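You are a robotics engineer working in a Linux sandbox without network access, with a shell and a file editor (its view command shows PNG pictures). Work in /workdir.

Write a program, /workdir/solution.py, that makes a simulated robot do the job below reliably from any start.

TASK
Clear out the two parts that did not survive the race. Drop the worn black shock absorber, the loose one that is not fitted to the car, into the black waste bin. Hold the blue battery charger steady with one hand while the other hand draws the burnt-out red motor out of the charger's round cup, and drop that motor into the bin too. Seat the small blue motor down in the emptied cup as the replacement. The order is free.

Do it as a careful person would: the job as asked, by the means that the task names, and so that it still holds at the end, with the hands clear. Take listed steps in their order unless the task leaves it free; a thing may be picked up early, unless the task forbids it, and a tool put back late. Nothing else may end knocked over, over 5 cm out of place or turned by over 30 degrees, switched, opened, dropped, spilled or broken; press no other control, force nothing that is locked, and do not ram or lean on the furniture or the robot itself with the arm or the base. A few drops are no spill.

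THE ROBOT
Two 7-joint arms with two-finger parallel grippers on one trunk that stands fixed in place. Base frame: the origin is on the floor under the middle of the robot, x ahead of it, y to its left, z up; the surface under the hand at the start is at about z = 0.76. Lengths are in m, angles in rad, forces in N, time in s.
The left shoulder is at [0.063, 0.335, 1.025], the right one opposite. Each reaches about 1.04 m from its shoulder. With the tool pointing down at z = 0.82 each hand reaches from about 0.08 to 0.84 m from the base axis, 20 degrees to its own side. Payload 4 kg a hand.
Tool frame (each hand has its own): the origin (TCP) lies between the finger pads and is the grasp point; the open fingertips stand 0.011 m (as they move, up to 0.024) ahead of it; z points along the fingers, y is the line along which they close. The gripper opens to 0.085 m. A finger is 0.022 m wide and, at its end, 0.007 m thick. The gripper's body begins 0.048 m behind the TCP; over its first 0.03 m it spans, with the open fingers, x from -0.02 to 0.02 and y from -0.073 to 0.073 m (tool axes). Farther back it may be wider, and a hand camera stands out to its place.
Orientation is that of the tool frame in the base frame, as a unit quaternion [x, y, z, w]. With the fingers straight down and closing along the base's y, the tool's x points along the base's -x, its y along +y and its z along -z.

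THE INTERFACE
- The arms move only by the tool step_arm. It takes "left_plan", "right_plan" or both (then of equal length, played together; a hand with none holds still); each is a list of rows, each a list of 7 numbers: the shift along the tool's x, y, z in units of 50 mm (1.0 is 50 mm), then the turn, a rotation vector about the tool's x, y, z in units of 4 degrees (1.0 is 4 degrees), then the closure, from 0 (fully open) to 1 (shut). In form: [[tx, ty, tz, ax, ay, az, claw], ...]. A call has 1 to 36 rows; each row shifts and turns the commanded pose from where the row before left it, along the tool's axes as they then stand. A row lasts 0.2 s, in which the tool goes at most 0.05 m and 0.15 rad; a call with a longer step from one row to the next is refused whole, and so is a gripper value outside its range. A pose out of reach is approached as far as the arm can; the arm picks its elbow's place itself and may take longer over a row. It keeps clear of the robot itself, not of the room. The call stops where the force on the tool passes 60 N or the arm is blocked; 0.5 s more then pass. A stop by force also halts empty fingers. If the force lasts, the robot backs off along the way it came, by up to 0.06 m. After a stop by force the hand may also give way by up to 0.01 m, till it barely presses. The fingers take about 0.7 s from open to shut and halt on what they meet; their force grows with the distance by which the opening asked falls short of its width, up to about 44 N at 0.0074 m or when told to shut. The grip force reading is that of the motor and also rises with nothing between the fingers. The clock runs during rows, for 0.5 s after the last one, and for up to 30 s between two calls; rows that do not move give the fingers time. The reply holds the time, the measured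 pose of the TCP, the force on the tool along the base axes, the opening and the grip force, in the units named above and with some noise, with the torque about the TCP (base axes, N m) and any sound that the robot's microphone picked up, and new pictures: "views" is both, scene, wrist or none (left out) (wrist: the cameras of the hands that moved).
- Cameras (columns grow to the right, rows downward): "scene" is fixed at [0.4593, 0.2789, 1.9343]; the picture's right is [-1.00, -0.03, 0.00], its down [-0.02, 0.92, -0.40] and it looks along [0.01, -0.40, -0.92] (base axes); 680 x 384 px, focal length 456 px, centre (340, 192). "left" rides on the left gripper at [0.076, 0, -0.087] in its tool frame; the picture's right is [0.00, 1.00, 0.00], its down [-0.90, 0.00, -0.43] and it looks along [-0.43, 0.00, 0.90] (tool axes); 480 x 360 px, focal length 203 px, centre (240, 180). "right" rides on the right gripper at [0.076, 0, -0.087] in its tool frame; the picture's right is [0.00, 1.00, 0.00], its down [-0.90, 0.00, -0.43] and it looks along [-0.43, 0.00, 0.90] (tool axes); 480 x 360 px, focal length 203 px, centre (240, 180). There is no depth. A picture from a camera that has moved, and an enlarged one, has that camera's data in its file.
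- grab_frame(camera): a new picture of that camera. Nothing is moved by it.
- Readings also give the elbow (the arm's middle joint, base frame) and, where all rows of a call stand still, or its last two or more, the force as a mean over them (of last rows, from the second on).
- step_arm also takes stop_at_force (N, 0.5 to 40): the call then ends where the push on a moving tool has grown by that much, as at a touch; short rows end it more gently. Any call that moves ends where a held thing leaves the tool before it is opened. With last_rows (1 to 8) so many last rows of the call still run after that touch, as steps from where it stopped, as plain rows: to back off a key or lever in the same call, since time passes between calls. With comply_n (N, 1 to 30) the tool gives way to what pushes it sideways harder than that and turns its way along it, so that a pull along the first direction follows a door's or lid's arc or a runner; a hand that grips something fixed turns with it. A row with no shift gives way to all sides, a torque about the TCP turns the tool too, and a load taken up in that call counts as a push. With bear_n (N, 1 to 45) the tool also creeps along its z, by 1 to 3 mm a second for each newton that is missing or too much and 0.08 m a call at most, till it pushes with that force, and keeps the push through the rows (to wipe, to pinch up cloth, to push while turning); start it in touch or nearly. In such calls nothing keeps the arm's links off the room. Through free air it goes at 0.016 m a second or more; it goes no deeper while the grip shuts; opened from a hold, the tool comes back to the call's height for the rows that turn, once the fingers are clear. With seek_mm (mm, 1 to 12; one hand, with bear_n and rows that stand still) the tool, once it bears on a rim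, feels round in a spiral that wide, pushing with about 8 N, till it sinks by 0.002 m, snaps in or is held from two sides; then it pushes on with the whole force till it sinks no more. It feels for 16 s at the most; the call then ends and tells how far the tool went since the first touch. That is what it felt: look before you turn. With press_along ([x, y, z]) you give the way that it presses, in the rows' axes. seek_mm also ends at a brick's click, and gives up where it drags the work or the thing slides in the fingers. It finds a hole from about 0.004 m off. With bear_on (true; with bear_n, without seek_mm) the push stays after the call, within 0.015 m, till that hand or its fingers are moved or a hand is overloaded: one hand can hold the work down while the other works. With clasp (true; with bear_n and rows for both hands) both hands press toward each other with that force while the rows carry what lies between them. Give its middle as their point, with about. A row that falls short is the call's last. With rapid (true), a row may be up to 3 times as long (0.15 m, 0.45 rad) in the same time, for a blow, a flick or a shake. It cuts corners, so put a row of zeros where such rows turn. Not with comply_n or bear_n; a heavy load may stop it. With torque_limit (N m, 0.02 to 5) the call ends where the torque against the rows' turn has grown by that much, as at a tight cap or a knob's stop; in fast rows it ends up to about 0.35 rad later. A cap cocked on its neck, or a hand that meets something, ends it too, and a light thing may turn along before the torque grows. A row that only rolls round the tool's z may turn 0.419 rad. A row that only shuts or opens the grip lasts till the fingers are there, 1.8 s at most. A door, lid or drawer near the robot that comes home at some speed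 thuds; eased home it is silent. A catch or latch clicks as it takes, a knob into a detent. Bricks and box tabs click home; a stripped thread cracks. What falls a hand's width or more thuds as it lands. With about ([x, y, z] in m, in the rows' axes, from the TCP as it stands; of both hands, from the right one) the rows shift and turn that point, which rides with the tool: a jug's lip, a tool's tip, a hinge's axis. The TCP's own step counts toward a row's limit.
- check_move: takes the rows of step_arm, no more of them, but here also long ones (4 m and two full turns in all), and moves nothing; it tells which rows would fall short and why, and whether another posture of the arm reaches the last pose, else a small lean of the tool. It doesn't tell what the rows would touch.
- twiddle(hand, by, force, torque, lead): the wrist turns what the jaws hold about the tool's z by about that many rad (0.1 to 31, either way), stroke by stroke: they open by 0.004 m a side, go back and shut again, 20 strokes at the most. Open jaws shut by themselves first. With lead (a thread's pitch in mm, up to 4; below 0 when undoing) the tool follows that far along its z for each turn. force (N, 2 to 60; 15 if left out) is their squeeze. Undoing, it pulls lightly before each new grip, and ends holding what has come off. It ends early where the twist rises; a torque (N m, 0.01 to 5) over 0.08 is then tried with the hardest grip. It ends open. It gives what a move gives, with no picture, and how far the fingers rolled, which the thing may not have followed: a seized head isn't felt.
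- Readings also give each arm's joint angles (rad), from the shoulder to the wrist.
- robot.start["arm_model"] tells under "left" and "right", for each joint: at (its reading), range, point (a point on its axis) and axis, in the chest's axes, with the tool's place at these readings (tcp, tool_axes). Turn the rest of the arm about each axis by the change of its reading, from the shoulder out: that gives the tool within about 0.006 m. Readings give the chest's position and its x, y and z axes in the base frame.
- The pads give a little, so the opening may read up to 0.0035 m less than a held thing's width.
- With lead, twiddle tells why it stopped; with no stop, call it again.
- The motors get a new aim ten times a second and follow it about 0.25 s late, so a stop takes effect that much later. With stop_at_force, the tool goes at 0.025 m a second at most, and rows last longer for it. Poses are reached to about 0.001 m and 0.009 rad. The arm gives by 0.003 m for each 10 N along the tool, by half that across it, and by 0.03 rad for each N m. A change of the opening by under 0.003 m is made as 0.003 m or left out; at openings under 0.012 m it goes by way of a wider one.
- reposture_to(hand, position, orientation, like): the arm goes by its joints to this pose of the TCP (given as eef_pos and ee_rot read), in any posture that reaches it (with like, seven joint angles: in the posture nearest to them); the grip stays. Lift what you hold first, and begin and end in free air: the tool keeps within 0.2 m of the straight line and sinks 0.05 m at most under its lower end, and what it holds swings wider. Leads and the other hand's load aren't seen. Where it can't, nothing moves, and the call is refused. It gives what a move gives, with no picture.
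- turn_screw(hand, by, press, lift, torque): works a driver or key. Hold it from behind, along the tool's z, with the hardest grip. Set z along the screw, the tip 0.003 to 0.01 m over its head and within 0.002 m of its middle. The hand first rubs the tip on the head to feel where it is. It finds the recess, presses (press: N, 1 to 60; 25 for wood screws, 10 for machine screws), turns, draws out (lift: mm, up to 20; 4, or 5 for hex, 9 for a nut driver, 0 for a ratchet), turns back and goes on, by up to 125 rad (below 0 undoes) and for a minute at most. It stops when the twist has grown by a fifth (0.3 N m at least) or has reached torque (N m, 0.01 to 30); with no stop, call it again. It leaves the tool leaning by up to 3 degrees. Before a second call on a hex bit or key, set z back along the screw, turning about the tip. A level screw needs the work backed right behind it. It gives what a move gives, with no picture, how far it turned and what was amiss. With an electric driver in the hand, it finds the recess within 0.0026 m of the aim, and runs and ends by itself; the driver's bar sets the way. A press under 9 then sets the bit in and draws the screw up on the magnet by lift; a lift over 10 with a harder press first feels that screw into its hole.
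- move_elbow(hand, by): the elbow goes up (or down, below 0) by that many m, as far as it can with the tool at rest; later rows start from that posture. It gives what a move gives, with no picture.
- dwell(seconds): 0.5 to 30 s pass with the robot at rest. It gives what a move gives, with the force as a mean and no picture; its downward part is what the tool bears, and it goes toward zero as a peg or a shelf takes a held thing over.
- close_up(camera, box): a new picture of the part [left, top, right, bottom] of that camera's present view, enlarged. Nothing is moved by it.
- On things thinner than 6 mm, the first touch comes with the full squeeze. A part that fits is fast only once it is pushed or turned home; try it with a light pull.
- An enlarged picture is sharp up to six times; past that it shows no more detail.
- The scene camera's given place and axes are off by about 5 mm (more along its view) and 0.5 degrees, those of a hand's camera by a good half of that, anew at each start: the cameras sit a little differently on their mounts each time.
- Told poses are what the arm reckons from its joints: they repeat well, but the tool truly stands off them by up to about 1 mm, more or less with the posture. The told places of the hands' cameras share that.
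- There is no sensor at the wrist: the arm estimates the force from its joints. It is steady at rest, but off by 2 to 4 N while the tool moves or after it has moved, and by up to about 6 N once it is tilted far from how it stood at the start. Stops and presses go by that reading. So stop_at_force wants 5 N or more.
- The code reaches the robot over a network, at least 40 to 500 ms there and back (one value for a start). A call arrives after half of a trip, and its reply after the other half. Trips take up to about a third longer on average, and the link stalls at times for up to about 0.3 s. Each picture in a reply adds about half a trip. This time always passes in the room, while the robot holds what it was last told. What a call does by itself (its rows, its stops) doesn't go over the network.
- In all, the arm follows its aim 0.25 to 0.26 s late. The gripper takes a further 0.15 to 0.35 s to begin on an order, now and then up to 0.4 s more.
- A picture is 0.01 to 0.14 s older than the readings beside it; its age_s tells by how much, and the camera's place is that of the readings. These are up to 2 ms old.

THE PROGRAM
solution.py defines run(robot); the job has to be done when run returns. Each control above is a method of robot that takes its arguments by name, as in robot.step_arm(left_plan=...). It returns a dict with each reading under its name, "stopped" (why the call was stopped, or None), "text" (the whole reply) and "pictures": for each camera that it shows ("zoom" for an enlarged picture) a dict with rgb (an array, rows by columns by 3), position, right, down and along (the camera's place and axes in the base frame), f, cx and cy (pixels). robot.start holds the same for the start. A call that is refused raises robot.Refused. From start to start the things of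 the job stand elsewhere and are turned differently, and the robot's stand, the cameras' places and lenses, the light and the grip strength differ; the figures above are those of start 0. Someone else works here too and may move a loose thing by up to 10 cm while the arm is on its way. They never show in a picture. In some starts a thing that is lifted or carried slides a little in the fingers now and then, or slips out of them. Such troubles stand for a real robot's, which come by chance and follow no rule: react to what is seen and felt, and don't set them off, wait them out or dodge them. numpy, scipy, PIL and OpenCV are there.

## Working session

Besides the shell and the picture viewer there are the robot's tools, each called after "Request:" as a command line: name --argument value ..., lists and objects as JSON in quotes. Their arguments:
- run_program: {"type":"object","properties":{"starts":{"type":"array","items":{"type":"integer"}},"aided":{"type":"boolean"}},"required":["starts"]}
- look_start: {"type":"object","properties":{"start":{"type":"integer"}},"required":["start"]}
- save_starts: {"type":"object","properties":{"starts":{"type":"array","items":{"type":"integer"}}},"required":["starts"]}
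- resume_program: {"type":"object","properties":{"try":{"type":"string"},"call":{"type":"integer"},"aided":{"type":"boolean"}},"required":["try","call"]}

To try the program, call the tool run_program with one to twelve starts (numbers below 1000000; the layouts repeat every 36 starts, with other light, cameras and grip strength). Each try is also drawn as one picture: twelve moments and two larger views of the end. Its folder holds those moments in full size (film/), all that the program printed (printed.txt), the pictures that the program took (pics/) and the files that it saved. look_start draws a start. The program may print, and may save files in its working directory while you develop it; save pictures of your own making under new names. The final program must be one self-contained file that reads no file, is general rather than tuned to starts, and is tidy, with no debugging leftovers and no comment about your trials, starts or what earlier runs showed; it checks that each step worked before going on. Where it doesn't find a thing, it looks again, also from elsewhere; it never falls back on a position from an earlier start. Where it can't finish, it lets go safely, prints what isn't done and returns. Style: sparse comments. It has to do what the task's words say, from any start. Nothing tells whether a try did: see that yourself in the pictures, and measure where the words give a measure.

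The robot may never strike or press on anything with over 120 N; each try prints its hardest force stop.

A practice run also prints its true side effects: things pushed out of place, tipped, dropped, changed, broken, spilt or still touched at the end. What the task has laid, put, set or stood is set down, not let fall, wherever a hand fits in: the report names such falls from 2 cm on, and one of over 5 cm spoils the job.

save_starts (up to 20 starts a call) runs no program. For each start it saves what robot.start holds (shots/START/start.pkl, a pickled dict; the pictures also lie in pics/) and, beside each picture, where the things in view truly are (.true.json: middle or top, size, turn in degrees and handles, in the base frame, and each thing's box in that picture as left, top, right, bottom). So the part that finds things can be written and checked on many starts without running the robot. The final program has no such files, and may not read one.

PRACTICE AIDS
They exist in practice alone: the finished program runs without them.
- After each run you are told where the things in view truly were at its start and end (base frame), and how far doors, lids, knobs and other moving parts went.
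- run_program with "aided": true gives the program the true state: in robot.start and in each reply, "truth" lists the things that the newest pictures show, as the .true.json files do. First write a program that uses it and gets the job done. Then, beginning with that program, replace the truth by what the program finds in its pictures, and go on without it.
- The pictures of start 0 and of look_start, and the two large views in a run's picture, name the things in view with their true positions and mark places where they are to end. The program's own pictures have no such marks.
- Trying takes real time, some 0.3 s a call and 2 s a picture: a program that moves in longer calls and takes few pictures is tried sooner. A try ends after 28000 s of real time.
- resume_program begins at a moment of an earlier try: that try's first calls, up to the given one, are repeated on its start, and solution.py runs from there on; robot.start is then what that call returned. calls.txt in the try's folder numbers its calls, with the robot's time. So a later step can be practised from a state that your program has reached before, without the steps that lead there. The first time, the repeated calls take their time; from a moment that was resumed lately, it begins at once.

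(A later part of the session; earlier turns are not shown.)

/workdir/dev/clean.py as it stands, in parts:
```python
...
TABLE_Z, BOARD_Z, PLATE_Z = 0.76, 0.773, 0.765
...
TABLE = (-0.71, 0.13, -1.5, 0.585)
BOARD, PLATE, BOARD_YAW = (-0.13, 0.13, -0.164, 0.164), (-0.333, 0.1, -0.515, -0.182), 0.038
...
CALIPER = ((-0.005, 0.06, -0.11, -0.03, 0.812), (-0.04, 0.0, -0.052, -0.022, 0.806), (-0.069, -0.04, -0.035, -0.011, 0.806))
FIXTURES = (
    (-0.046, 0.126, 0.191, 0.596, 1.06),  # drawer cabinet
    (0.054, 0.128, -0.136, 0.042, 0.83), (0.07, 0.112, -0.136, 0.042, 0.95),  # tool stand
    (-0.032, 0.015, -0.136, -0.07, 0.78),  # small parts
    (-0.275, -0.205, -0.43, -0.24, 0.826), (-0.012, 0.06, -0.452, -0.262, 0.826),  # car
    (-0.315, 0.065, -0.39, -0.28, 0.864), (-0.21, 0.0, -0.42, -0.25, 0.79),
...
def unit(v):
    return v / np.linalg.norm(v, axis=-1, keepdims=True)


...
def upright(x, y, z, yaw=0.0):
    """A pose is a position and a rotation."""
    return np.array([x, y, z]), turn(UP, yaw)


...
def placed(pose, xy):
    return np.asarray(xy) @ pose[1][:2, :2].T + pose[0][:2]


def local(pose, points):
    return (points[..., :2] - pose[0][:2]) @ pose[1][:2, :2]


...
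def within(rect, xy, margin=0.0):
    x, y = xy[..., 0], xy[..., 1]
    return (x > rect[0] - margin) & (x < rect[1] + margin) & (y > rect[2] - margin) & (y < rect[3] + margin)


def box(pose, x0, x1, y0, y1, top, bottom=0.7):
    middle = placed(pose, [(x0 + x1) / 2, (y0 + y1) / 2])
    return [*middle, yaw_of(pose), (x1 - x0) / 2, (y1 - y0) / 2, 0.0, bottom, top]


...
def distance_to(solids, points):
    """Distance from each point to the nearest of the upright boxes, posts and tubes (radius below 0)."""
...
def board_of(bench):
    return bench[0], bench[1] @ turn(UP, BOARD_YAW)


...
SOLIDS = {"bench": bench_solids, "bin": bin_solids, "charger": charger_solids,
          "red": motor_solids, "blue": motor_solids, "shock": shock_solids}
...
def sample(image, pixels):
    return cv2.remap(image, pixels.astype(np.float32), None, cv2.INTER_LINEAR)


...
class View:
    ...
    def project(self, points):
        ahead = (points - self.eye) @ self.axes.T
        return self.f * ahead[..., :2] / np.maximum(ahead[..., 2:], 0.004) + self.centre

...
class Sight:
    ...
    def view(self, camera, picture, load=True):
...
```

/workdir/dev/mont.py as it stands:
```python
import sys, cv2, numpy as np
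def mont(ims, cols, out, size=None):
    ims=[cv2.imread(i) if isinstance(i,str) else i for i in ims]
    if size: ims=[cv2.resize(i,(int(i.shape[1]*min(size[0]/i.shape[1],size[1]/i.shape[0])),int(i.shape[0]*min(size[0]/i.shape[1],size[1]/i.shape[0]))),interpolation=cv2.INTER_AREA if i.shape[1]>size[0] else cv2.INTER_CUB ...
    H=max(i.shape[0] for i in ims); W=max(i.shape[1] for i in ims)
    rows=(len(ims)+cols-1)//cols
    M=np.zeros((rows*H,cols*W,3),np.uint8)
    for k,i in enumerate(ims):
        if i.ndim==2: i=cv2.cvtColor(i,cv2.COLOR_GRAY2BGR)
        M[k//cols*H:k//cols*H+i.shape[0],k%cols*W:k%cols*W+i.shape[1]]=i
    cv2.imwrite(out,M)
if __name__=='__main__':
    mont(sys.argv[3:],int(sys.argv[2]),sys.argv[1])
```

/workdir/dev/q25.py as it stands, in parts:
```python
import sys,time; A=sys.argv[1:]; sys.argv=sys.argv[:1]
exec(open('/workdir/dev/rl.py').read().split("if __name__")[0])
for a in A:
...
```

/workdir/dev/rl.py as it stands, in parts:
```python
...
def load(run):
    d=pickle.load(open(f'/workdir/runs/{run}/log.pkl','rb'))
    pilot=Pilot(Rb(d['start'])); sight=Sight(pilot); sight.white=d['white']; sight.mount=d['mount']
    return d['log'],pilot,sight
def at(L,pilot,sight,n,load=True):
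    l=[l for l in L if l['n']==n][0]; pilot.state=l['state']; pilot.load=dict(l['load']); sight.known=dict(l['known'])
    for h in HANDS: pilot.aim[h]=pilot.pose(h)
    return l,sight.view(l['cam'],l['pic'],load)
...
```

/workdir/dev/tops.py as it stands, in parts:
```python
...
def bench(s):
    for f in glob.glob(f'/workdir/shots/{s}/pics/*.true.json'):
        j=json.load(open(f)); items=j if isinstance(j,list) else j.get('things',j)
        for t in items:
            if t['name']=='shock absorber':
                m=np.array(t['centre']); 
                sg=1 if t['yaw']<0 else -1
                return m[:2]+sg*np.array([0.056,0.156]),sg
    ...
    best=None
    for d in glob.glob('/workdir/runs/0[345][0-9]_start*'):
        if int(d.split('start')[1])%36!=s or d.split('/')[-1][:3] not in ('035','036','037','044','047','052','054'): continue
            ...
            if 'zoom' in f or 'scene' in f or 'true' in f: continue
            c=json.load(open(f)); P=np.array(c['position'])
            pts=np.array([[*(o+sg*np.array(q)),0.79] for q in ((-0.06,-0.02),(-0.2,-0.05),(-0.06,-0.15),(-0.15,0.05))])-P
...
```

View /workdir/v/y.png

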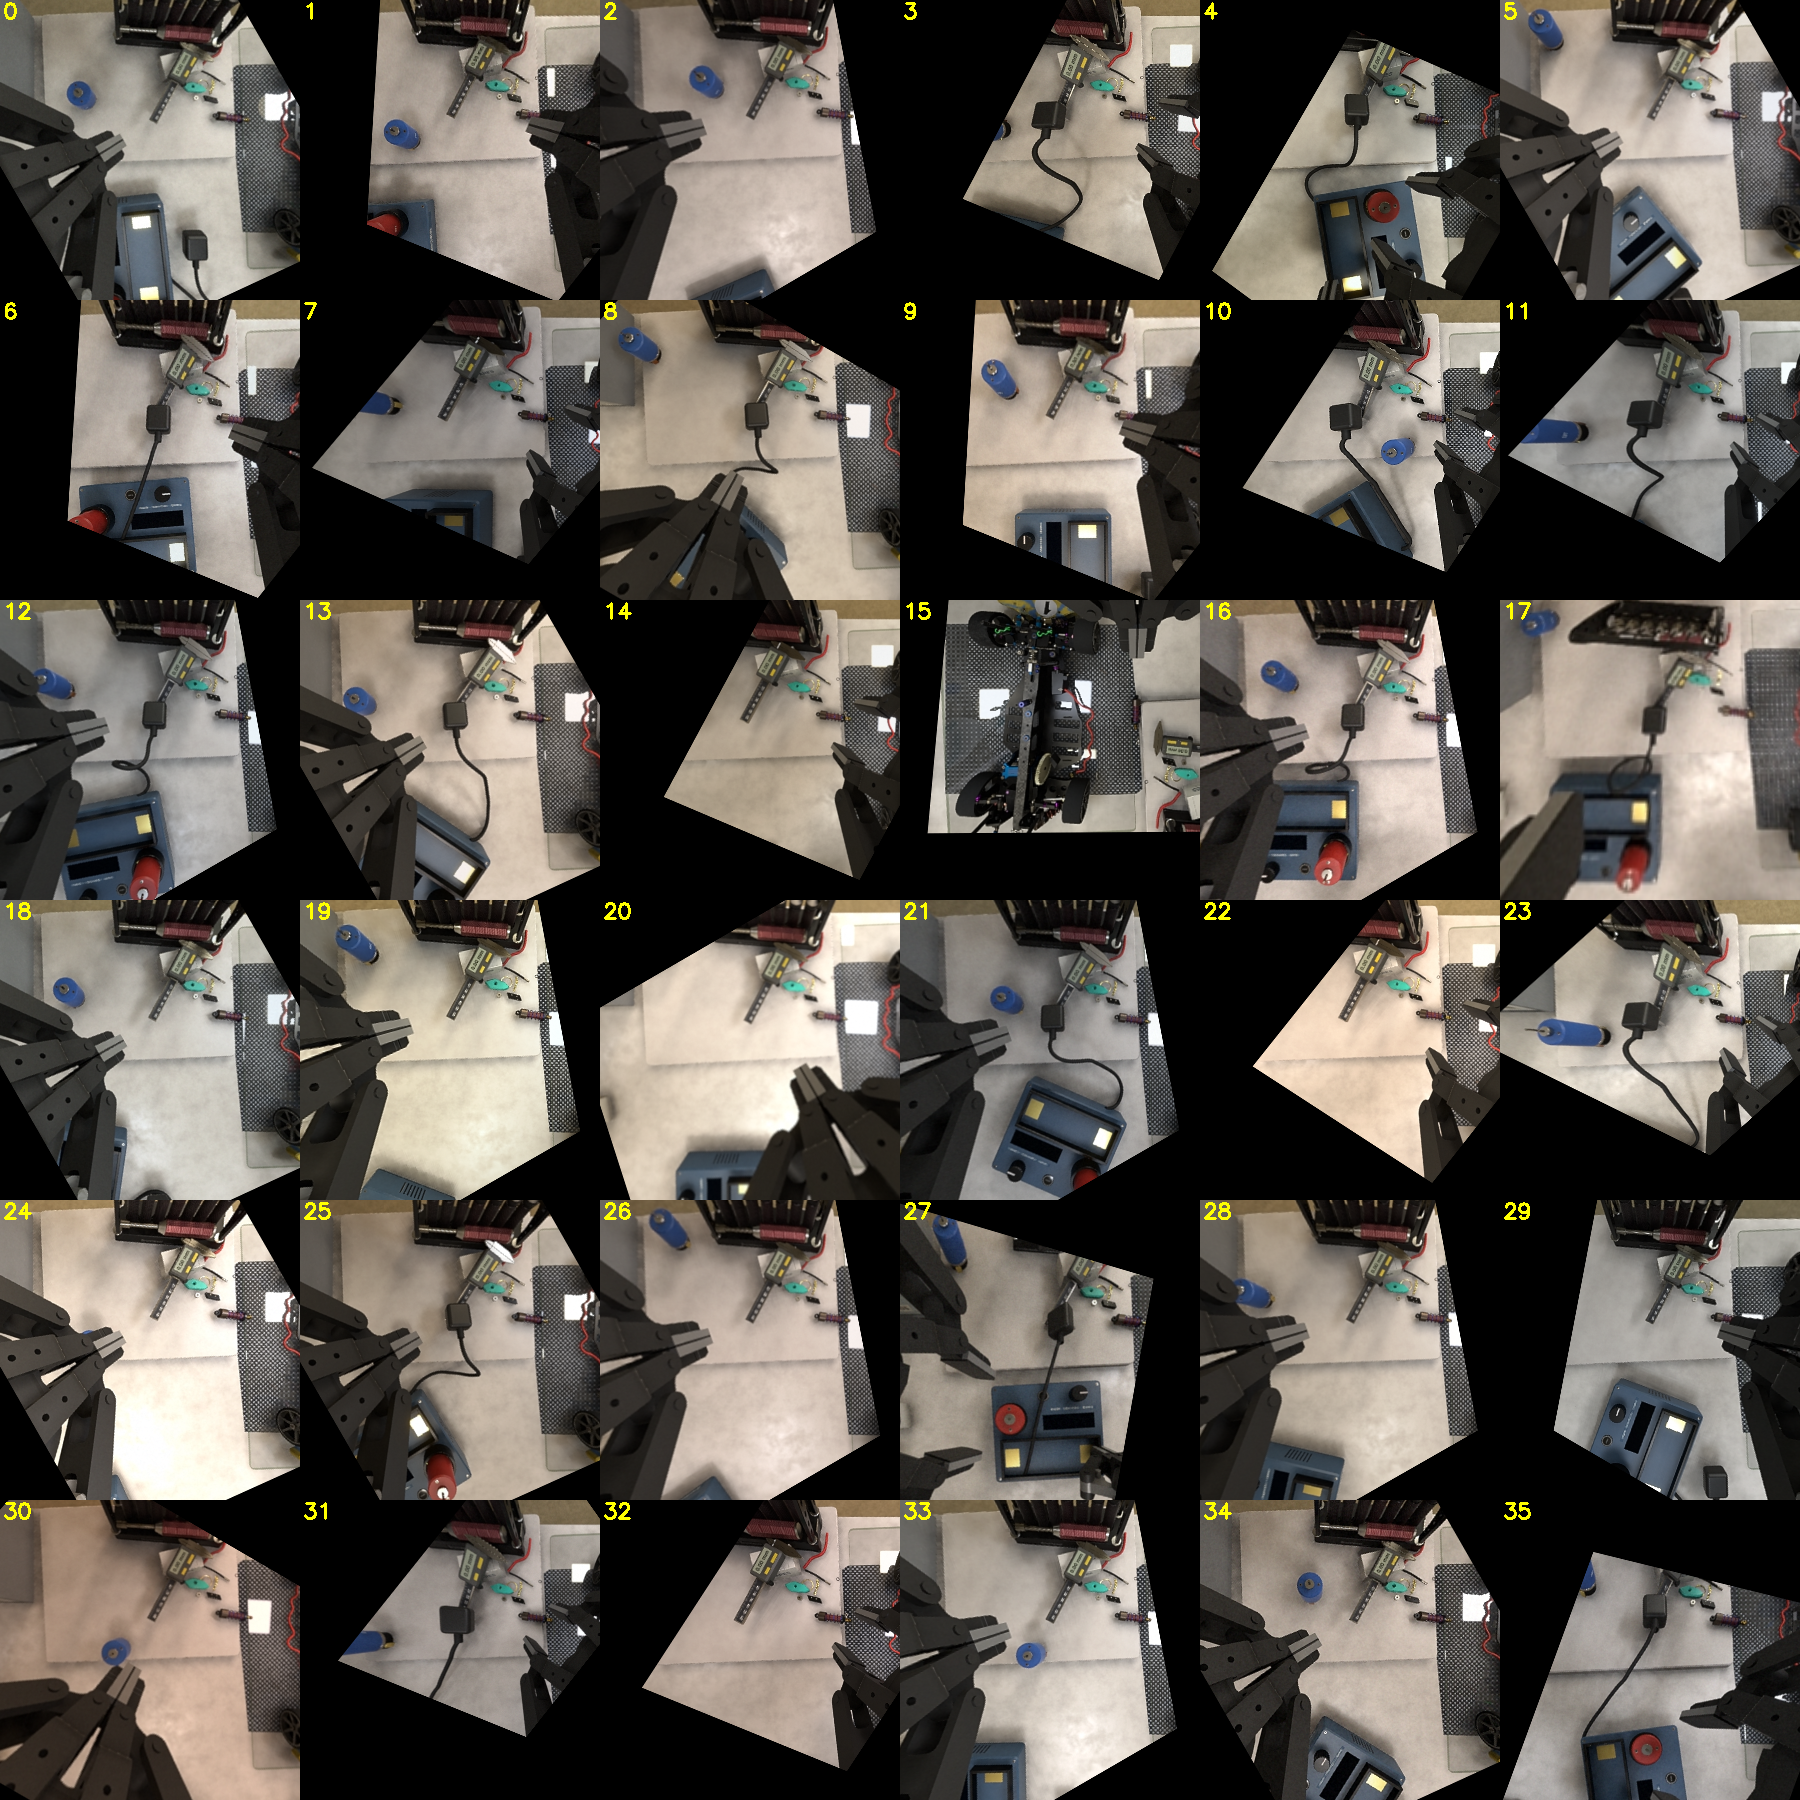

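```bash
cd /workdir; cat > dev/carve.py <<'E'
import json,glob,sys,numpy as np,cv2
sys.path.insert(0,'/workdir/dev')
from tops import bench
tiles=[]
X,Y,Z=np.meshgrid(np.arange(0.0,-0.36,-0.003),np.arange(0.12,-0.2,-0.003),np.arange(0.762,0.87,0.004),indexing='ij')
for s in (3,4,6,8,10,11,12,13,16,17,21,23,25,27,31,35):
    o,sg=bench(s)
    pts=np.stack([o[0]+sg*X,o[1]+sg*Y,Z],-1).astype('f4')
    seen=np.zeros(X.shape); bright=np.zeros(X.shape)
    for d in glob.glob('/workdir/runs/0[345][0-9]_start*'):
        if int(d.split('start')[1])%36!=s or d.split('/')[-1][:3] not in ('034','035','036','044','047','052','054'): continue
        for f in sorted(glob.glob(d+'/pics/0[0-7]*.json')):
            if 'zoom' in f or 'scene' in f or 'true' in f: continue
            c=json.load(open(f)); P=np.array(c['position'],'f4')
            if P[2]>1.2: continue
            im=cv2.imread(f[:-5]+'.png').max(2).astype('f4'); im/=np.percentile(im,85)
            im=cv2.erode(im,np.ones((3,3)))
            q=pts-P; z=q@np.float32(c['along']); u=c['cx']+c['f']*(q@np.float32(c['right']))/z; v=c['cy']+c['f']*(q@np.float32(c['down']))/z
            ok=(z>0.03)&(u>0)&(u<479)&(v>0)&(v<200)
            b=np.zeros(X.shape,bool); b[ok]=im[v[ok].astype(int),u[ok].astype(int)]>0.55
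            seen+=ok; bright+=b
    occ=(seen>=3)&(bright<=0.15*seen)
    top=np.where(occ,Z,0.75).max(2); mid=np.where(occ.any(2),(occ*Z).sum(2)/np.maximum(occ.sum(2),1),0.75)
    t=cv2.applyColorMap(np.uint8(np.clip((mid-0.76)/0.1,0,1)*255),cv2.COLORMAP_JET); t[~occ.any(2)]=255
    t=cv2.resize(t,None,fx=3,fy=3,interpolation=cv2.INTER_NEAREST)
    cv2.putText(t,f'{s}',(3,18),0,0.7,(0,0,0),2); tiles.append(t)
bar=cv2.applyColorMap(np.uint8(np.tile(np.linspace(255,0,t.shape[0])[:,None],(1,t.shape[1]))),cv2.COLORMAP_JET)
for h in np.arange(0.76,0.861,0.01): cv2.putText(bar,f'{h:.2f}',(3,int((0.86-h)/0.1*(t.shape[0]-14))+12),0,0.5,(0,0,0),1)
tiles+= [bar,bar*0]
cv2.imwrite('/workdir/v/y.png',np.vstack([np.hstack(tiles[i:i+6]) for i in range(0,18,6)]))
E
time python dev/carve.py
```

```text
real	0m7.962s
user	0m7.330s
sys	0m0.148s
```

View /workdir/v/y.png

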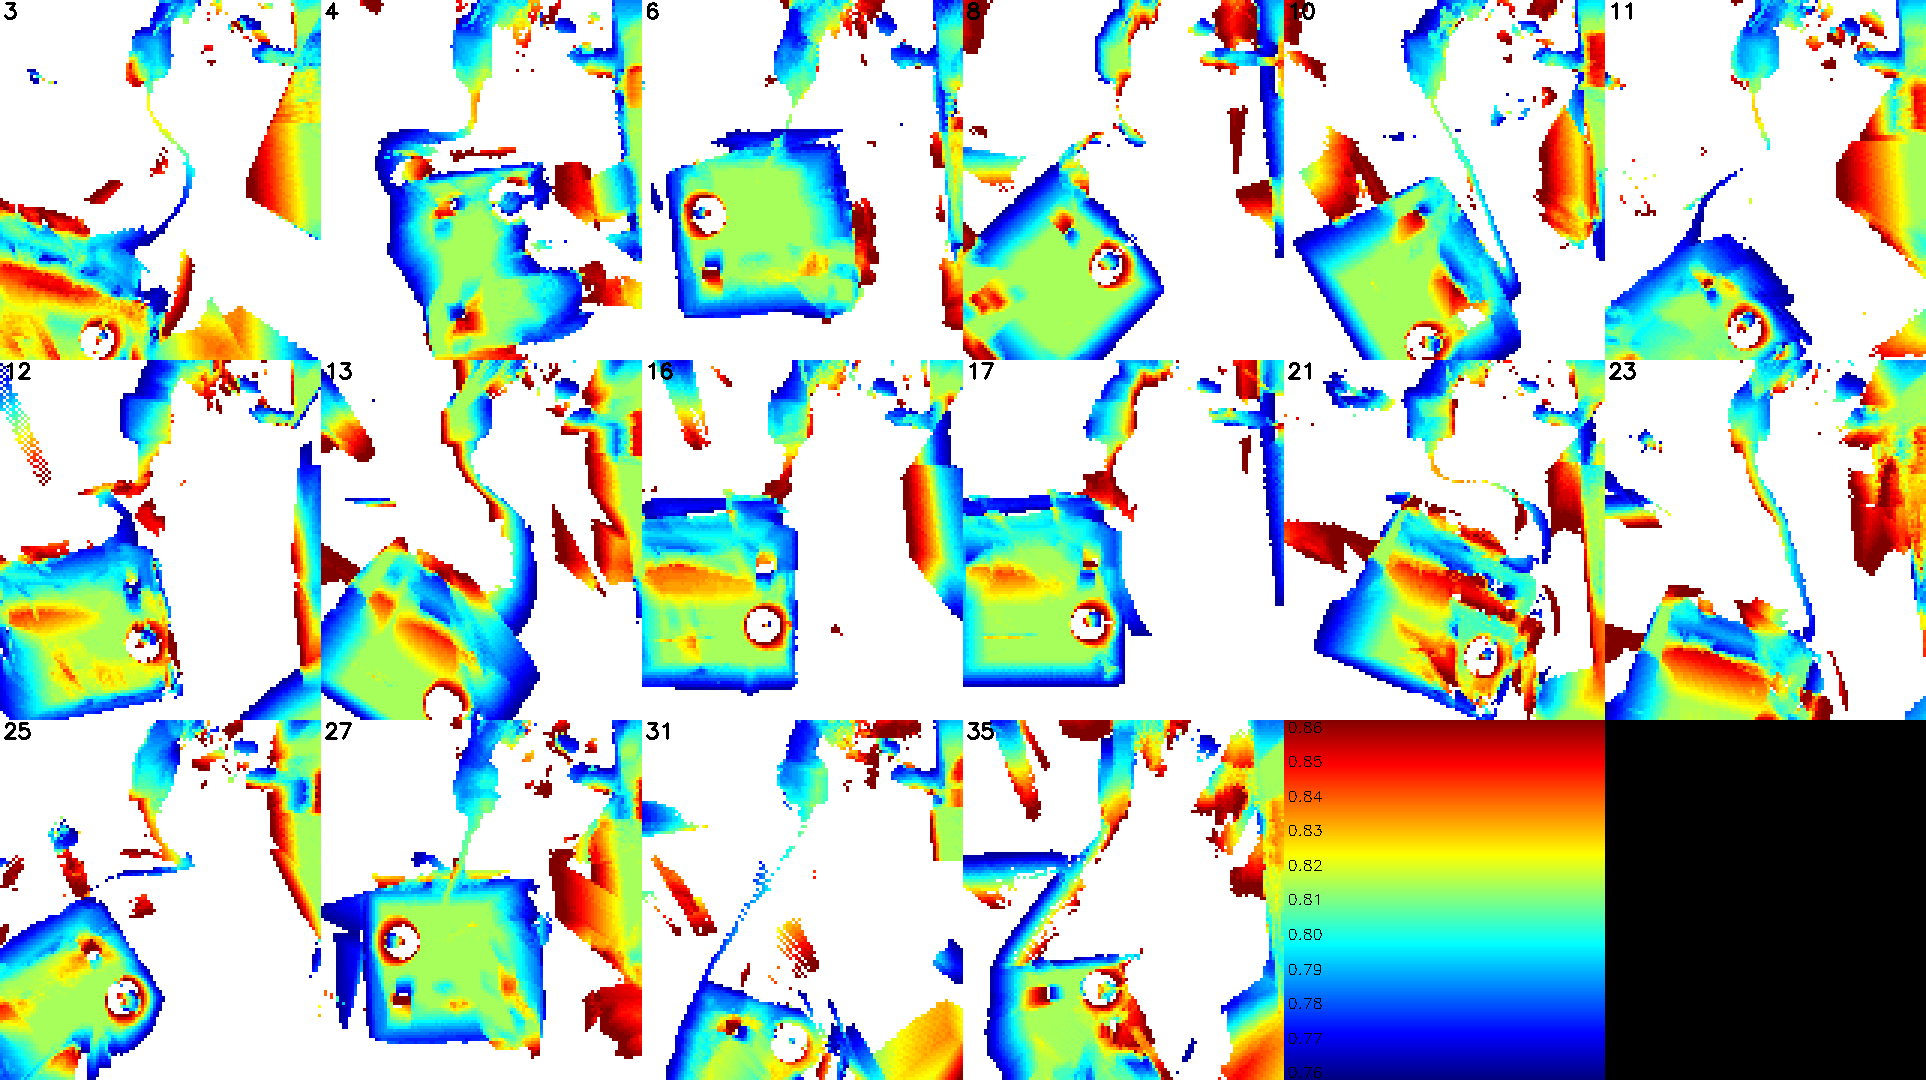

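```bash
cd /workdir; sed -n 1,175p dev/p3_vision.py; cat dev/harness.py; cat dev/fake.py | head -80
```

```text
def drum(kind, radius, z0, z1, centre=(0.0, 0.0), top_radius=None):
    ring = heading(np.arange(32) * np.pi / 16)
    return kind, np.vstack([ring * radius + [*centre, z0], ring * (top_radius or radius) + [*centre, z1]])


def slab(kind, x0, x1, y0, y1, z0, z1=None):
    return kind, np.array(list(itertools.product((x0, x1), (y0, y1), (z0, z0 if z1 is None else z1))))


def joined(*parts):
    return parts[0][0], np.vstack([corners for _, corners in parts])


def motor_looks(colour):
    return [joined(drum(colour, 0.018, 0.013, 0.048), drum(colour, 0.015, 0.013, 0.0508)), drum("bell", 0.017, 0, 0.01),
            drum("any", 0.0178, 0.01, 0.013), drum("any", 0.0065, 0.0508, 0.0535), drum("any", 0.0016, 0.0535, 0.066)]


# How the things look: convex parts in the thing's frame, each with its kind of colour, the main one first.
LOOKS = {
    "bench": [slab("rough", -0.85, 0.27, -1.2, 0.72, -0.001), slab("plain", *TABLE, 0.0),
              slab("rough", -0.265, 0.037, -0.517, -0.183, 0.005), slab("dark", -0.68, -0.465, -0.718, -0.548, 0.02),
              slab("deck", -0.357, -0.122, 0.415, 0.582, 0.003), slab("green", -0.333, -0.267, 0.258, 0.355, 0.03),
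              slab("dark", -0.418, -0.368, 0.203, 0.26, 0.01), slab("brass", -0.41, -0.365, -0.72, -0.585, 0.02),
              slab("green", -0.338, -0.293, -0.71, -0.575, 0.02), slab("any", -0.046, 0.126, 0.191, 0.596, 0.0, 0.3),
              slab("any", 0.054, 0.128, -0.136, 0.042, 0.0, 0.15), slab("any", -0.71, 0.13, -1.5, -0.75, 0.001)],
    "bin": [drum("dark", BIN_FOOT_RADIUS, 0.0, BIN_TOP - TABLE_Z, top_radius=BIN_RADIUS)],
    "charger": [joined(slab("deck", -0.085, 0.085, -0.072, 0.072, -0.04, 0.0),
                       slab("deck", -0.082, 0.082, -0.075, 0.075, -0.04, 0.0)),
                slab("brass", -0.069, -0.047, 0.024, 0.052, 0.0), slab("brass", 0.047, 0.069, 0.024, 0.052, 0.0),
                slab("dark", -0.0727, 0.0077, -0.0262, -0.0024, 0.0), *(slab("dark", *wall, 0.0, 0.0115) for wall in TRAY_WALLS),
                drum("dark", 0.0118, 0.0, 0.0155, DIAL), drum("cup", 0.0236, 0.0, 0.018, CUP)],
    "red": motor_looks("red"),
    "blue": motor_looks("blue"),
    "shock": [drum("plum", 0.006, -0.01, 0.016), drum("dim", 0.0078, -0.0225, -0.01), drum("dim", 0.0035, -0.03, -0.0225),
              drum("dim", 0.007, 0.016, 0.019), drum("gold", 0.0028, 0.021, 0.03)],
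}
# The mix of red, green and blue in which each kind stands out.
CONTRAST = {"deck": (-1, 0, 1), "dark": (-0.3, -0.3, -0.3), "cup": (-0.3, -0.3, -0.3), "bell": (-0.3, -0.3, -0.3),
            "brass": (1, 0.5, -0.5),
            "red": (1, -1, 0), "blue": (-0.3, -1, 1.1), "dim": (-0.3, -0.3, -0.3), "plum": (0.2, -1, 0.2),
            "gold": (0.5, 0.5, -1)}


def middle_of(name):
    return LOOKS[name][0][1].mean(0)


def sort_colours(colour):
    """How much each pixel of a white-balanced picture is of each kind of colour."""
    red, green, blue = cv2.split(np.log(colour + 0.06))
    warm, cool, light = red - green, blue - green, colour.max(2)
    lit = ramp(light, 0.08, 0.16)
    kinds = {
        "dark": ramp(light, 0.38, 0.26),
        "dim": ramp(light, 0.7, 0.55),
        "plain": ramp(np.hypot(warm, cool), 0.16, 0.1) * ramp(light, 0.58, 0.72),
        "deck": ramp(cool - warm, 0.12, 0.24) * ramp(cool, 0.02, 0.08) * ramp(cool, 0.36, 0.28) * lit,
        "blue": ramp(cool, 0.26, 0.34) * ramp(warm, -0.05, -0.15) * lit,
        "red": ramp(warm, 0.35, 0.55) * ramp(cool, -0.4, -0.28) * lit,
        "green": ramp(warm, -0.15, -0.3) * ramp(cool, -0.05, -0.15) * lit,
        "gold": ramp(cool, -0.15, -0.3) * ramp(warm, -0.15, -0.05) * lit,
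        "plum": ramp(warm + cool, 0.12, 0.25) * ramp(abs(warm - 0.25), 0.5, 0.38) * ramp(cool, -0.08, -0.02) * lit,
    }
    kinds["brass"] = np.maximum(kinds["gold"] * ramp(cool, -0.28, -0.38), ramp(light, 1.15, 1.3))
    kinds["cup"] = np.max([kinds[k] for k in ("dark", "red", "blue", "brass")], axis=0)
    kinds["bell"] = np.maximum(kinds["dark"], kinds["gold"]) * (1 - kinds["red"]) * (1 - kinds["blue"])
    kinds["rough"] = 1 - kinds["plain"]
    return kinds


def lattice(step, count):
    steps = np.arange(-count, count + 1) * step
    return np.transpose(grid(steps, steps, [0.0]))


def fill(image, polygon, value):
    cv2.fillConvexPoly(image, np.round(np.clip(polygon, -1e4, 1e4) * 16).astype(np.int32), value, shift=4)


def sample(image, pixels):
    return cv2.remap(image, pixels.astype(np.float32), None, cv2.INTER_LINEAR)


def rings(centres, radii):
    """Directions that graze the balls, seen from the origin."""
    distance = np.linalg.norm(centres, axis=1, keepdims=True)
    line, sine = centres / distance, np.minimum(radii[:, None] / distance, 0.99)
    side = unit(np.cross(line, [0.6, 0.8, 0.01]))
    angle = np.arange(16)[:, None, None] * np.pi / 8
    rim = line * np.sqrt(1 - sine ** 2) + sine * (side * np.cos(angle) + np.cross(line, side) * np.sin(angle))
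    return rim.transpose(1, 0, 2)


class View:
    """A picture with its camera, sorted by colour, and without the robot's own parts."""

    def __init__(self, picture, white, centres, radii):
        self.eye, self.f = np.array(picture["position"]), picture["f"]
        self.axes = np.array([picture[key] for key in ("right", "down", "along")])
        self.centre = np.array([picture["cx"], picture["cy"]]) - 0.5
        colour = cv2.GaussianBlur(np.array(picture["rgb"], np.float32), (0, 0), 0.7)
        self.size = np.array(colour.shape[1::-1])
        self.free = np.ones(colour.shape[:2], np.float32)
        for rim in rings(centres - self.eye, radii):
            if (rim @ self.axes[2]).min() > 0.02:
                fill(self.free, self.project(self.eye + rim), 0)
        self.white = self.bench_colour(colour) if white is None else white
        self.colour = (colour / self.white).astype(np.float32)
        self.kinds = sort_colours(self.colour)
        self.match = {kind: (share - 0.4) / 0.6 * self.free for kind, share in self.kinds.items()}

    def bench_colour(self, colour):
        x, y = np.meshgrid(np.arange(0.25, 0.95, 0.01), np.arange(-0.5, 0.5, 0.01))
        pixels = self.project(np.dstack([x, y, 0 * x + TABLE_Z]))
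        seen = sample(colour, pixels)[sample(self.free, pixels) > 0.9]
        seen = seen if len(seen) > 300 else colour.reshape(-1, 3)
        seen = seen[np.argsort(seen.sum(1))]
        return np.median(seen[int(0.65 * len(seen)):int(0.92 * len(seen))], axis=0)

    def project(self, points):
        ahead = (points - self.eye) @ self.axes.T
        return self.f * ahead[..., :2] / np.maximum(ahead[..., 2:], 0.004) + self.centre

    def on_level(self, pixel, z):
        ray = np.r_[(pixel - self.centre) / self.f, 1] @ self.axes
        return self.eye + ray * (z - self.eye[2]) / min(ray[2], -1e-3)

    def outlines(self, name, pose):
        """Kind, corners and their pixels of each part's outline, the rearmost part first."""
        height, found = (self.eye - pose[0]) @ pose[1][:, 2], []
        for kind, corners in sorted(LOOKS[name], key=lambda part: -abs(height - part[1][:, 2].mean())):
            pixels = self.project(corners @ pose[1].T + pose[0])
            hull = cv2.convexHull(pixels.astype(np.float32), returnPoints=False)[:, 0]
            found.append((kind, corners[hull], pixels[hull]))
        return found

    def likeness(self, name, pose):
        """How well the thing in this pose explains the picture (up to 1), and the share of it that is in view."""
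        outlines = self.outlines(name, pose)
        pixels = np.vstack([outline[2] for outline in outlines])
        span = np.ptp(pixels, axis=0).max()
        if span > 4 * self.size[0] or span < 4 or np.any(pixels.max(0) < 0) or np.any(pixels.min(0) > self.size):
            return 0.0, 0.0
        step = max(span / 70, 0.5)
        corner, count = pixels.min(0) - 6 * step, (np.ptp(pixels, axis=0) / step + 13).astype(int)
        label = np.zeros(count[::-1], np.uint8)
        for k, (_, _, polygon) in enumerate(outlines):
            fill(label, (polygon - corner) / step, k + 1)
        warp = np.array([[step, 0, corner[0]], [0, step, corner[1]]])

        def crop(image):
            return cv2.warpAffine(image, warp, tuple(count), flags=cv2.INTER_LINEAR | cv2.WARP_INVERSE_MAP)

        free, outside = crop(self.free), cv2.dilate(label, np.ones((3, 3))) == 0
        total, area, seen = 0.0, 0.0, free[label > 0].mean()
        for kind in {outline[0] for outline in outlines} - {"any"}:
            mask = np.array([False] + [outline[0] == kind for outline in outlines])[label]
            if mask.any():
                around = (cv2.dilate(np.uint8(mask), np.ones((11, 11))) > 0) & ~mask
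                spill = (crop(self.kinds[kind]) * outside * free)[around].sum() / (free[around].sum() + 1)
                weight = {"gold": 3, "dim": 0.4}.get(kind, 1)
                total += weight * (crop(self.match[kind])[mask].sum() - spill * free[mask].sum())
                area += weight * free[mask].sum()
                if kind == LOOKS[name][0][0]:
                    seen = min(seen, free[mask].mean())
        return total / (area + 1), seen

    def edges(self, name, pose, reach):
        """Points on the thing's outlines, their normals in the picture, and the pixels of the edges found there."""
        outlines = self.outlines(name, pose)
        label = np.zeros(self.size[::-1], np.float32)
        for k, (_, _, polygon) in enumerate(outlines):


import pickle, time, traceback, functools
DBG = open("dbg.txt", "w")
LOG = []
def dbg(*a): print(*a, file=DBG, flush=True)
def _f(v, k=3): return "[" + " ".join(f"{x:.{k}f}" for x in np.ravel(v)) + "]"
def _desc(r):
    z = r.rotation[:, 2]
    return f"{r.hand[0]} {_f(r.position)} az{np.degrees(np.arctan2(z[1], z[0])):.0f} t{np.degrees(np.arccos(min(1, -z[2]))):.0f}{'v' if r.rotation[2, 0] < -0.05 else ''} w{r.width * 1000:.0f} m{r.merit:.1f}"
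_run = run
_S = {"truth": {}, "pics": 0, "depth": 0}
def _wrap(cls, name, show=lambda *a, **k: "", res=None):
    f = getattr(cls, name)
    @functools.wraps(f)
    def g(self, *a, **k):
        pilot = getattr(self, "pilot", self)
        dbg(" " * _S["depth"] + f"{name} {show(*a, **k)} t={pilot.state['t']:.0f}")
        _S["depth"] += 1
        try:
            r = f(self, *a, **k)
            if res: dbg(" " * _S["depth"] + "->", res(self, r, *a))
            return r
        except Trouble as e:
            if not hasattr(e, "told"): dbg(" " * _S["depth"] + "!!", type(e).__name__, e); e.told = 1
            raise
        finally:
            _S["depth"] -= 1
    setattr(cls, name, g)
def _err(name, pose):
    T = _S["truth"]
    key = {"bin": "waste bin", "charger": "battery charger", "shock": "shock absorber"}.get(name, "electric motor")
    c = pose[0] + (pose[1][:, 2] * 0.027 if name in ("red", "blue") else 0)
    ts = T.get(key)
    s = f"{_f(c)} " + (f"yaw{np.degrees(yaw_of(pose)):.0f}" if name in ("bin", "charger") else f"ax{_f(pose[1][:, 2], 2)}")
    if not ts: return s
    t = min(ts, key=lambda t: np.linalg.norm(c - t["centre"]))
    e = (c - t["centre"]) * 1000
    return s + f" err{_f(e[:2] if name in ('bin', 'charger') else e, 1)} true yaw{t['yaw']:.0f} tilt{t['tilt']:.0f}"
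_call = Pilot.call
def _loud(self, tool, **a):
    try:
        r = _call(self, tool, **a)
    except NoWay as e:
        dbg("REFUSED", e, {k: _f(v) for k, v in a.items() if k in ("position", "like")}, [_f(self.joints(h)) for h in HANDS])
        raise
    if r.get("pictures"):
        _S["pics"] += 1
        for cam, pic in r["pictures"].items():
            LOG.append(dict(n=_S["pics"], cam=a.get("camera"), zoom=cam == "zoom", pic=pic, truth=r.get("truth"), known=dict(_S["job"].sight.known), clutter=(_S["job"].sight.lumps, _S["job"].sight.cords), load=dict(self.load),
                            held=(_S["job"].hand, _S["job"].held, _S["job"].grasp), state={k: v for k, v in self.state.items() if k not in ("pictures", "text", "truth")}))
        now = {}
        for t in r.get("truth") or []:
            if "centre" in t: now.setdefault(t["name"], []).append(t)
        _S["truth"].update(now)
    extra = [l for l in r["text"].split("\n") if l and not l.startswith(("left_", "right_", "chest", "t:", "truth", "left joints", "right joints")) and "cx and cy" not in l]
    extra = [l[:170] for l in extra if "taken" not in l]
    if extra and not r.get("pictures"): dbg(" " * _S["depth"] + "#", tool, self.state["t"], extra)
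    return r
Pilot.call = _loud
for _n in ("discard", "pick_up", "close_in"): _wrap(Job, _n, lambda n, *a: n)
for _n in ("seat_blue", "draw_red", "throw_away", "put_down", "hover", "push_out"): _wrap(Job, _n)
_wrap(Job, "carry", res=lambda s, r, *a: f"{_f(s.pilot.aim[s.hand][0])} tilt {np.degrees(np.arccos(-s.pilot.aim[s.hand][1][2, 2].clip(-1, 1))):.0f}")
_wrap(Job, "lower_into_bin", res=lambda s, r, *a: _f(s.pilot.aim[s.hand][0]))
_wrap(Job, "lower_into_cup", res=lambda s, r, *a: f"{r} base {_f(s.pilot.pose(s.hand)[0] + s.pilot.pose(s.hand)[1] @ s.grasp[0], 4)} F{_f(s.pilot.force(s.hand), 1)}")
_wrap(Job, "pinch", lambda n, r, *a: _desc(r), lambda s, _, n, r, *a: f"width {s.pilot.width(r.hand):.4f}")
_wrap(Job, "come_to", lambda r: _desc(r))
_wrap(Pilot, "park", lambda h, *a: h)
_wrap(Sight, "search", lambda n: n)
_wrap(Sight, "orient", res=lambda s, r: f"bench {_f(s.known['bench'][0])} {np.degrees(yaw_of(s.known['bench'])):.0f} " + " ".join(_err(n, p) for n, p in s.known.items() if n != "bench"))
_wrap(Sight, "look_down_on", lambda p: _f(p), lambda s, r, *a: r)
_wrap(Sight, "in_hand", res=lambda s, r, h, n, g, v: f"pic{_S['pics']} moved {_f((r[0] - g[0]) * 1000, 1)} " + _err(n, (s.pilot.pose(h)[0] + s.pilot.pose(h)[1] @ r[0], s.pilot.pose(h)[1] @ r[1])))
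_note, _forget, _detect, _review = Sight.note, Sight.forget, Sight.detect, Sight.review
def _n(self, name, pose): dbg(" " * _S["depth"] + f"= {name} pic{_S['pics']}", _err(name, pose)); _note(self, name, pose)
def _g(self, name):
    if name in self.known: dbg(" " * _S["depth"] + f"forget {name} pic{_S['pics']}")
    _forget(self, name)
def _d(self, name, hand, view):
    r = _detect(self, name, hand, view)
    if not r: dbg(" " * _S["depth"] + f"NOT SEEN {name} pic{_S['pics']}")
    return r
_clutter = Sight.note_clutter
def _r(self, view):
    was = self.lumps; _clutter(self, view)
    if was.shape != self.lumps.shape and len(self.lumps): dbg(" " * _S["depth"] + f"lumps {len(self.lumps)} {_f(self.lumps.min(0))} {_f(self.lumps.max(0))} cords {len(self.cords)}")
Sight.note, Sight.forget, Sight.detect, Sight.note_clutter = _n, _g, _d, _r
_init = Job.__init__
def _i(self, robot):
    _init(self, robot); _S["job"] = self
    for h in HANDS:
        if self.pilot.width(h) < 0.08: self.pilot.grip(h, OPEN)
Job.__init__ = _i
def run(robot):
    try:
        _run(robot)
    except Exception:
        dbg(traceback.format_exc()); print("CRASH", traceback.format_exc()[-300:])
    finally:
        s = _S["job"].sight
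        dbg("end t", _S["job"].pilot.state["t"], "cpu", round(time.process_time()))
        pickle.dump(dict(log=LOG, white=s.white, mount=s.mount, start={k: v for k, v in robot.start.items() if k != "pictures"}), open("log.pkl", "wb"))
"""Kinematic stand-in for the robot, to test the planner offline."""
import sys,time,copy; sys.path.insert(0,'/workdir/dev')
from geo import start_of,bench_of,truth_of
src=''.join(open('/workdir/dev/'+f).read() for f in ('p1_model.py','p2_pilot.py','p4_job.py'))
exec(src)
class Fake:
    class Refused(Exception): pass
    def __init__(s,n):
        s.start=start_of(n); s.n=n
        s.A={h:Arm(s.start['arm_model'][h],np.array(s.start['chest position']),np.array(s.start['chest axes'])) for h in HANDS}
        s.q={h:np.array(s.start[h+'_joint angles']) for h in HANDS}; s.w={h:0.085 for h in HANDS}
        s.cmd={h:[v[0] for v in s.A[h].forward(s.q[h])[:2]] for h in HANDS}; s.calls=0; s.minroom=9
    def reply(s,stopped=None):
        d={'stopped':stopped,'text':'','t':s.calls}; s.calls+=1
        for h in HANDS:
            p,r,_,_=s.A[h].forward(s.q[h])
            d.update({h+'_eef_pos':p[0],h+'_ee_rot':Rotation.from_matrix(r[0]).as_quat(),h+'_joint angles':s.q[h],h+'_width':s.w[h],h+'_force':[0,0,0]})
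        return d
    def step_arm(s,left_plan=None,right_plan=None,**k):
        h='left' if left_plan else 'right'; plan=left_plan or right_plan
        for i,row in enumerate(plan):
            assert np.linalg.norm(row[:3])<=1.0 and np.radians(4*np.linalg.norm(row[3:6]))<=0.15, row
            p,r=s.cmd[h]; p=p+r@np.array(row[:3])*0.05; r=r@Rotation.from_rotvec(np.radians(4*np.array(row[3:6]))).as_matrix(); s.cmd[h]=[p,r]
            q,ok=s.A[h].inverse(s.q[h][None],p[None],r[None],4); s.q[h]=q[0]
            if not ok[0]: print('      SHORT',h,q[0].round(2))
            s.w[h]=0.085*(1-row[6])
            if row[6]==1: s.w[h]=s.thick
        return s.reply()
    def reposture_to(s,hand,position,orientation,like):
        s.q[hand]=np.array(like); s.cmd[hand]=[np.array(position),Rotation.from_quat(orientation).as_matrix()]
        return s.reply()
class Sight:
    def __init__(s,pilot):
        n=pilot.robot.n; T=truth_of(n); c=T['battery charger']; s.pilot=pilot
        s.known={'bench':bench_of(n),'bin':np.array(T['waste bin']['centre'][:2]),'charger':np.r_[c['centre'][:2],np.radians(c['yaw'])],
          'red':(np.array(T['red']['centre'])-UP*0.027,UP),'blue':(np.array(T['blue']['centre'])-UP*0.027,UP),
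          'shock':(np.array(T['shock absorber']['centre']),heading(np.radians(T['shock absorber']['yaw'])))}
        s.seated=False
    def inspect(s,name,hand):
        s.pilot.robot.thick={'charger':0.004 if 'red' in s.known else 0.036,'red':0.036,'blue':0.036,'shock':0.016}.get(name,s.pilot.robot.__dict__.get('thick'))
        if name=='blue' and s.seated: s.known['blue']=(np.r_[placed(s.known['charger'],CUP),DECK_Z],UP)
    def in_hand(s,hand,b,a): s.seated=True; return b,a
def desc(r):
    z=r.rotation[:,2]
    return f"{r.hand[0]} az{np.degrees(np.arctan2(z[1],z[0])):.0f} t{np.degrees(np.arccos(min(1,-z[2]))):.0f}{'v' if r.rotation[2,0]<-0.05 else ''} w{r.width*1000:.0f} m{r.merit:.1f}"
if __name__=='__main__':
    import builtins
    for n in (map(int,sys.argv[1:]) if len(sys.argv)>1 else range(36)):
        t=time.time(); job=Job(Fake(n)); out=[]
        gi=job.go_in
        job.go_in=lambda r:(out.append(desc(r)),gi(r))
        print=lambda *a:None if a[0]=='seat' else builtins.print(*a)
        for step in (job.clear_red,job.seat_blue,job.clear_shock):
            try: step()
            except Trouble as e: out.append(f'!!{step.__name__}: {e}'); job.let_go('left'); job.let_go('right')
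        print(n,' | '.join(out),f'calls {job.pilot.robot.calls} {time.time()-t:.0f}s')
```

```bash
cd /workdir; for f in runs/*/log.pkl; do d=$(dirname $f); s=${d##*start}; l=$((s%36)); case $l in 3|4|6|8|10|11|12|13|16|17|21|23|25|27|31|35) echo -n "${d#runs/}($l) ";; esac; done; echo; cat dev/logs.py dev/rl.py | head -60; df -h /workdir | tail -1
```

```text
008_start8(8) 009_start10(10) 009_start11(11) 009_start3(3) 009_start4(4) 009_start6(6) 011_start11(11) 011_start12(12) 011_start13(13) 011_start3(3) 011_start4(4) 013_start11(11) 013_start13(13) 013_start3(3) 013_start4(4) 016_start27(27) 016_start6(6) 016_start8(8) 017_start16(16) 017_start17(17) 017_start21(21) 017_start23(23) 018_start25(25) 018_start31(31) 018_start35(35) 018_start53(17) 020_start10(10) 020_start23(23) 020_start31(31) 022_start31(31) 023_start31(31) 026_start31(31) 029_start111(3) 029_start112(4) 029_start114(6) 029_start116(8) 029_start119(11) 029_start120(12) 029_start121(13) 029_start124(16) 029_start125(17) 030_start129(21) 030_start131(23) 030_start133(25) 030_start135(27) 033_start139(31) 033_start143(35) 033_start171(27) 034_start148(4) 034_start150(6) 034_start152(8) 034_start154(10) 034_start155(11) 034_start157(13) 034_start161(17) 034_start167(23) 034_start179(35) 034_start207(27) 
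import pickle,glob,re,numpy as np
def logs(pat='0*'):
    for d in sorted(glob.glob(f'/workdir/runs/{pat}/log.pkl')):
        s=int(re.search(r'start(\d+)',d).group(1)); yield s,d.split('/')[-2],pickle.load(open(d,'rb'))
"""Replay helper: rebuild views from a run's log."""
import sys,pickle,glob; sys.path.insert(0,'/workdir/dev')
from mont import mont
exec(open('/workdir/dev/clean.py').read())
class Rb:
    def __init__(s,st): s.start=st
def load(run):
    d=pickle.load(open(f'/workdir/runs/{run}/log.pkl','rb'))
    pilot=Pilot(Rb(d['start'])); sight=Sight(pilot); sight.white=d['white']; sight.mount=d['mount']
    return d['log'],pilot,sight
def at(L,pilot,sight,n,load=True):
    l=[l for l in L if l['n']==n][0]; pilot.state=l['state']; pilot.load=dict(l['load']); sight.known=dict(l['known'])
    for h in HANDS: pilot.aim[h]=pilot.pose(h)
    return l,sight.view(l['cam'],l['pic'],load)
def show(v,items=(),k=1):
    im=np.clip(v.colour[:,:,::-1]*200,0,255); im=(im*(0.55+0.45*v.free[...,None])+(1-v.free[...,None])*[0,40,0]).astype(np.uint8)
    im=cv2.resize(im,None,fx=k,fy=k,interpolation=cv2.INTER_CUBIC)
    for n,pose in items:
        for _,_,poly in v.outlines(n,pose): cv2.polylines(im,[np.round(np.clip((poly+.5)*k-.5,-1e4,1e4)*16).astype(np.int32)],True,(0,255,255),1,cv2.LINE_AA,4)
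    return im
if __name__=='__main__':
    ims=[]
    for a in sys.argv[1:]:
        if '_' in a: L,pilot,sight=load(a+'/..' if False else a); tag=a; continue
        l,v=at(L,pilot,sight,int(a))
        im=show(v,[(n,p) for n,p in l['known'].items() if n in(('red','blue','shock','bin') if 'B' in sys.argv[0:1]+[__import__('os').environ.get('B','')] else ('red','blue','shock'))]); cv2.putText(im,f'{tag} {a}',(3,14),0,0.5,(0,0,255),1); ims.append(cv2.resize(im,(480,360)))
    while len(ims)%3 and len(ims)>3: ims.append(ims[0]*0)
    cv2.imwrite('/workdir/v/rl.png',np.vstack([np.hstack(ims[i:i+3]) for i in range(0,len(ims),3)]))
/dev/vda        252G  7.1G   75G   9% /
```

```bash
cd /workdir; cat > dev/cord1.py <<'E'
import sys,time; sys.path.insert(0,'/workdir/dev')
from rl import *
SPACE=np.stack(np.meshgrid(np.arange(0.1,1.15,0.005),np.arange(-0.8,0.8,0.005),np.arange(0.768,0.87,0.008)),-1).reshape(320,-1,3).astype('f4')
class Cord:
    def __init__(s,sight): s.sight=sight; s.reset()
    def reset(s): s.seen,s.air=np.zeros((2,*SPACE.shape[:2]),bool); s.posts=np.empty((0,3))
    def add(s,view):
        sight=s.sight; bench=sight.known['bench']
        if view.eye[2]>TABLE_Z+0.48: return
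        solids=[solid for name,pose in sight.known.items() if name!='bench' for solid in SOLIDS[name](pose)]
        solids+=[box(bench,*f[:4],max(f[4],0.81)) for f in FIXTURES]
        free=cv2.erode(view.free,np.ones((9,9)),borderValue=0); free[int(0.62*len(free)):]=0
        light=view.colour.max(2)
        k=2*int(view.f*0.005/max(view.eye[2]-0.8,0.1))+1
        disc=cv2.getStructuringElement(cv2.MORPH_ELLIPSE,(k,k))
        thin=cv2.erode(light/cv2.morphologyEx(light,cv2.MORPH_CLOSE,np.ones((2*k+1,2*k+1))).clip(0.3),disc)
        dark=cv2.erode(light,disc)
        px=view.project(SPACE); ok=sample(free,px)>0.9
        dark,thin=sample(dark,px),sample(thin,px)
        s.air|=ok&(dark>0.58)
        news=ok&(dark<0.48)&(thin<0.6)&~s.air&~s.seen
        pts=SPACE[news]
        feet=view.eye+(pts-view.eye)*(view.eye[2]-0.766)/(view.eye[2]-pts[:,2:])
        xy=local(board_of(bench),feet)
        good=(within(TABLE,local(bench,feet),-0.02)&~within(PLATE,xy,0.025)&(within(BOARD,xy,-0.014)|~within(BOARD,xy,0.014))&(unit(view.eye-pts)[:,2]>0.6))
        lines=feet[good][:,None]+(view.eye-feet[good])[:,None]*np.linspace(0,1,20)[:,None]**2
        good[good]=distance_to(solids+[box(bench,*c) for c in CALIPER],lines).min(1)>0.01
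        s.seen[news]=good
        pts=SPACE[s.seen&~s.air]; pts=pts[distance_to(solids,pts)>0.012]
        s.pts=pts
        pts=pts[np.argsort(-pts[:,2])]
        s.posts=pts[np.unique(pts[:,:2]//0.01,axis=0,return_index=True)[1]]
def draw(sight,posts,tag):
    b=sight.known['bench']; im=np.full((330,300,3),255,np.uint8)
    def P(xy): q=local(b,np.atleast_2d(xy)); return np.int32(np.c_[(0.25-q[:,1])*600,(0.1-q[:,0])*600])
    for n,pose in sight.known.items():
        for cx,cy,yaw,hx,hy,r,lo,hi in SOLIDS[n](pose):
            if hi<0.77 or lo>0.9: continue
            if hx: cv2.polylines(im,[P(placed(upright(cx,cy,0,yaw),[(-hx,-hy),(hx,-hy),(hx,hy),(-hx,hy)]))],True,(150,150,150))
            else: cv2.circle(im,tuple(P([cx,cy])[0].tolist()),int(abs(r)*600),(150,150,150))
    for p in posts:
        c=cv2.applyColorMap(np.uint8([[np.clip((p[2]-0.76)/0.11,0,1)*255]]),cv2.COLORMAP_JET)[0,0].tolist()
        cv2.circle(im,tuple(P(p[:2])[0].tolist()),3,c,-1)
    cv2.putText(im,f'{tag} n{len(posts)}',(3,14),0,0.5,(0,0,0),1); return im
if __name__=='__main__':
  rows=[]
  for run in sys.argv[1:]:
    L,pilot,sight=load(run); c=Cord(sight); ims=[]; T=0; N=0
    for i,l in enumerate(L[:-1]):
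        if l['zoom'] or l['cam']=='scene' or 'bench' not in l['known']: continue
        _,v=at(L,pilot,sight,l['n'])
        nxt=[m for m in L[i+1:] if not m['zoom']]
        if nxt: sight.known=dict(nxt[0]['known']) if not L[i+1]['zoom'] else {**nxt[0]['known']}
        if not L[i+1]['zoom']: continue   # only views that are inspected
        t=time.time(); c.add(v); T+=time.time()-t; N+=1
        ims.append(draw(sight,c.posts,f"{run[9:]}({int(run[9:])%36}) {l['n']}"))
    print(run,len(ims),round(T/N,2))
    pick=[0,2,len(ims)-3]
    rows+= [ims[k] for k in pick]
  while len(rows)%6: rows.append(rows[0]*0)
  cv2.imwrite('/workdir/v/y.png',np.vstack([np.hstack(rows[i:i+6]) for i in range(0,len(rows),6)]))
E
python dev/cord1.py 029_start111 034_start148 034_start150 034_start152 034_start154 034_start155 029_start120 034_start157 029_start124 034_start161
```

```text
029_start111 11 0.08
034_start148 8 0.08
034_start150 8 0.08
034_start152 8 0.07
034_start154 13 0.08
034_start155 8 0.08
029_start120 7 0.07
034_start157 8 0.08
029_start124 8 0.08
034_start161 8 0.08
```

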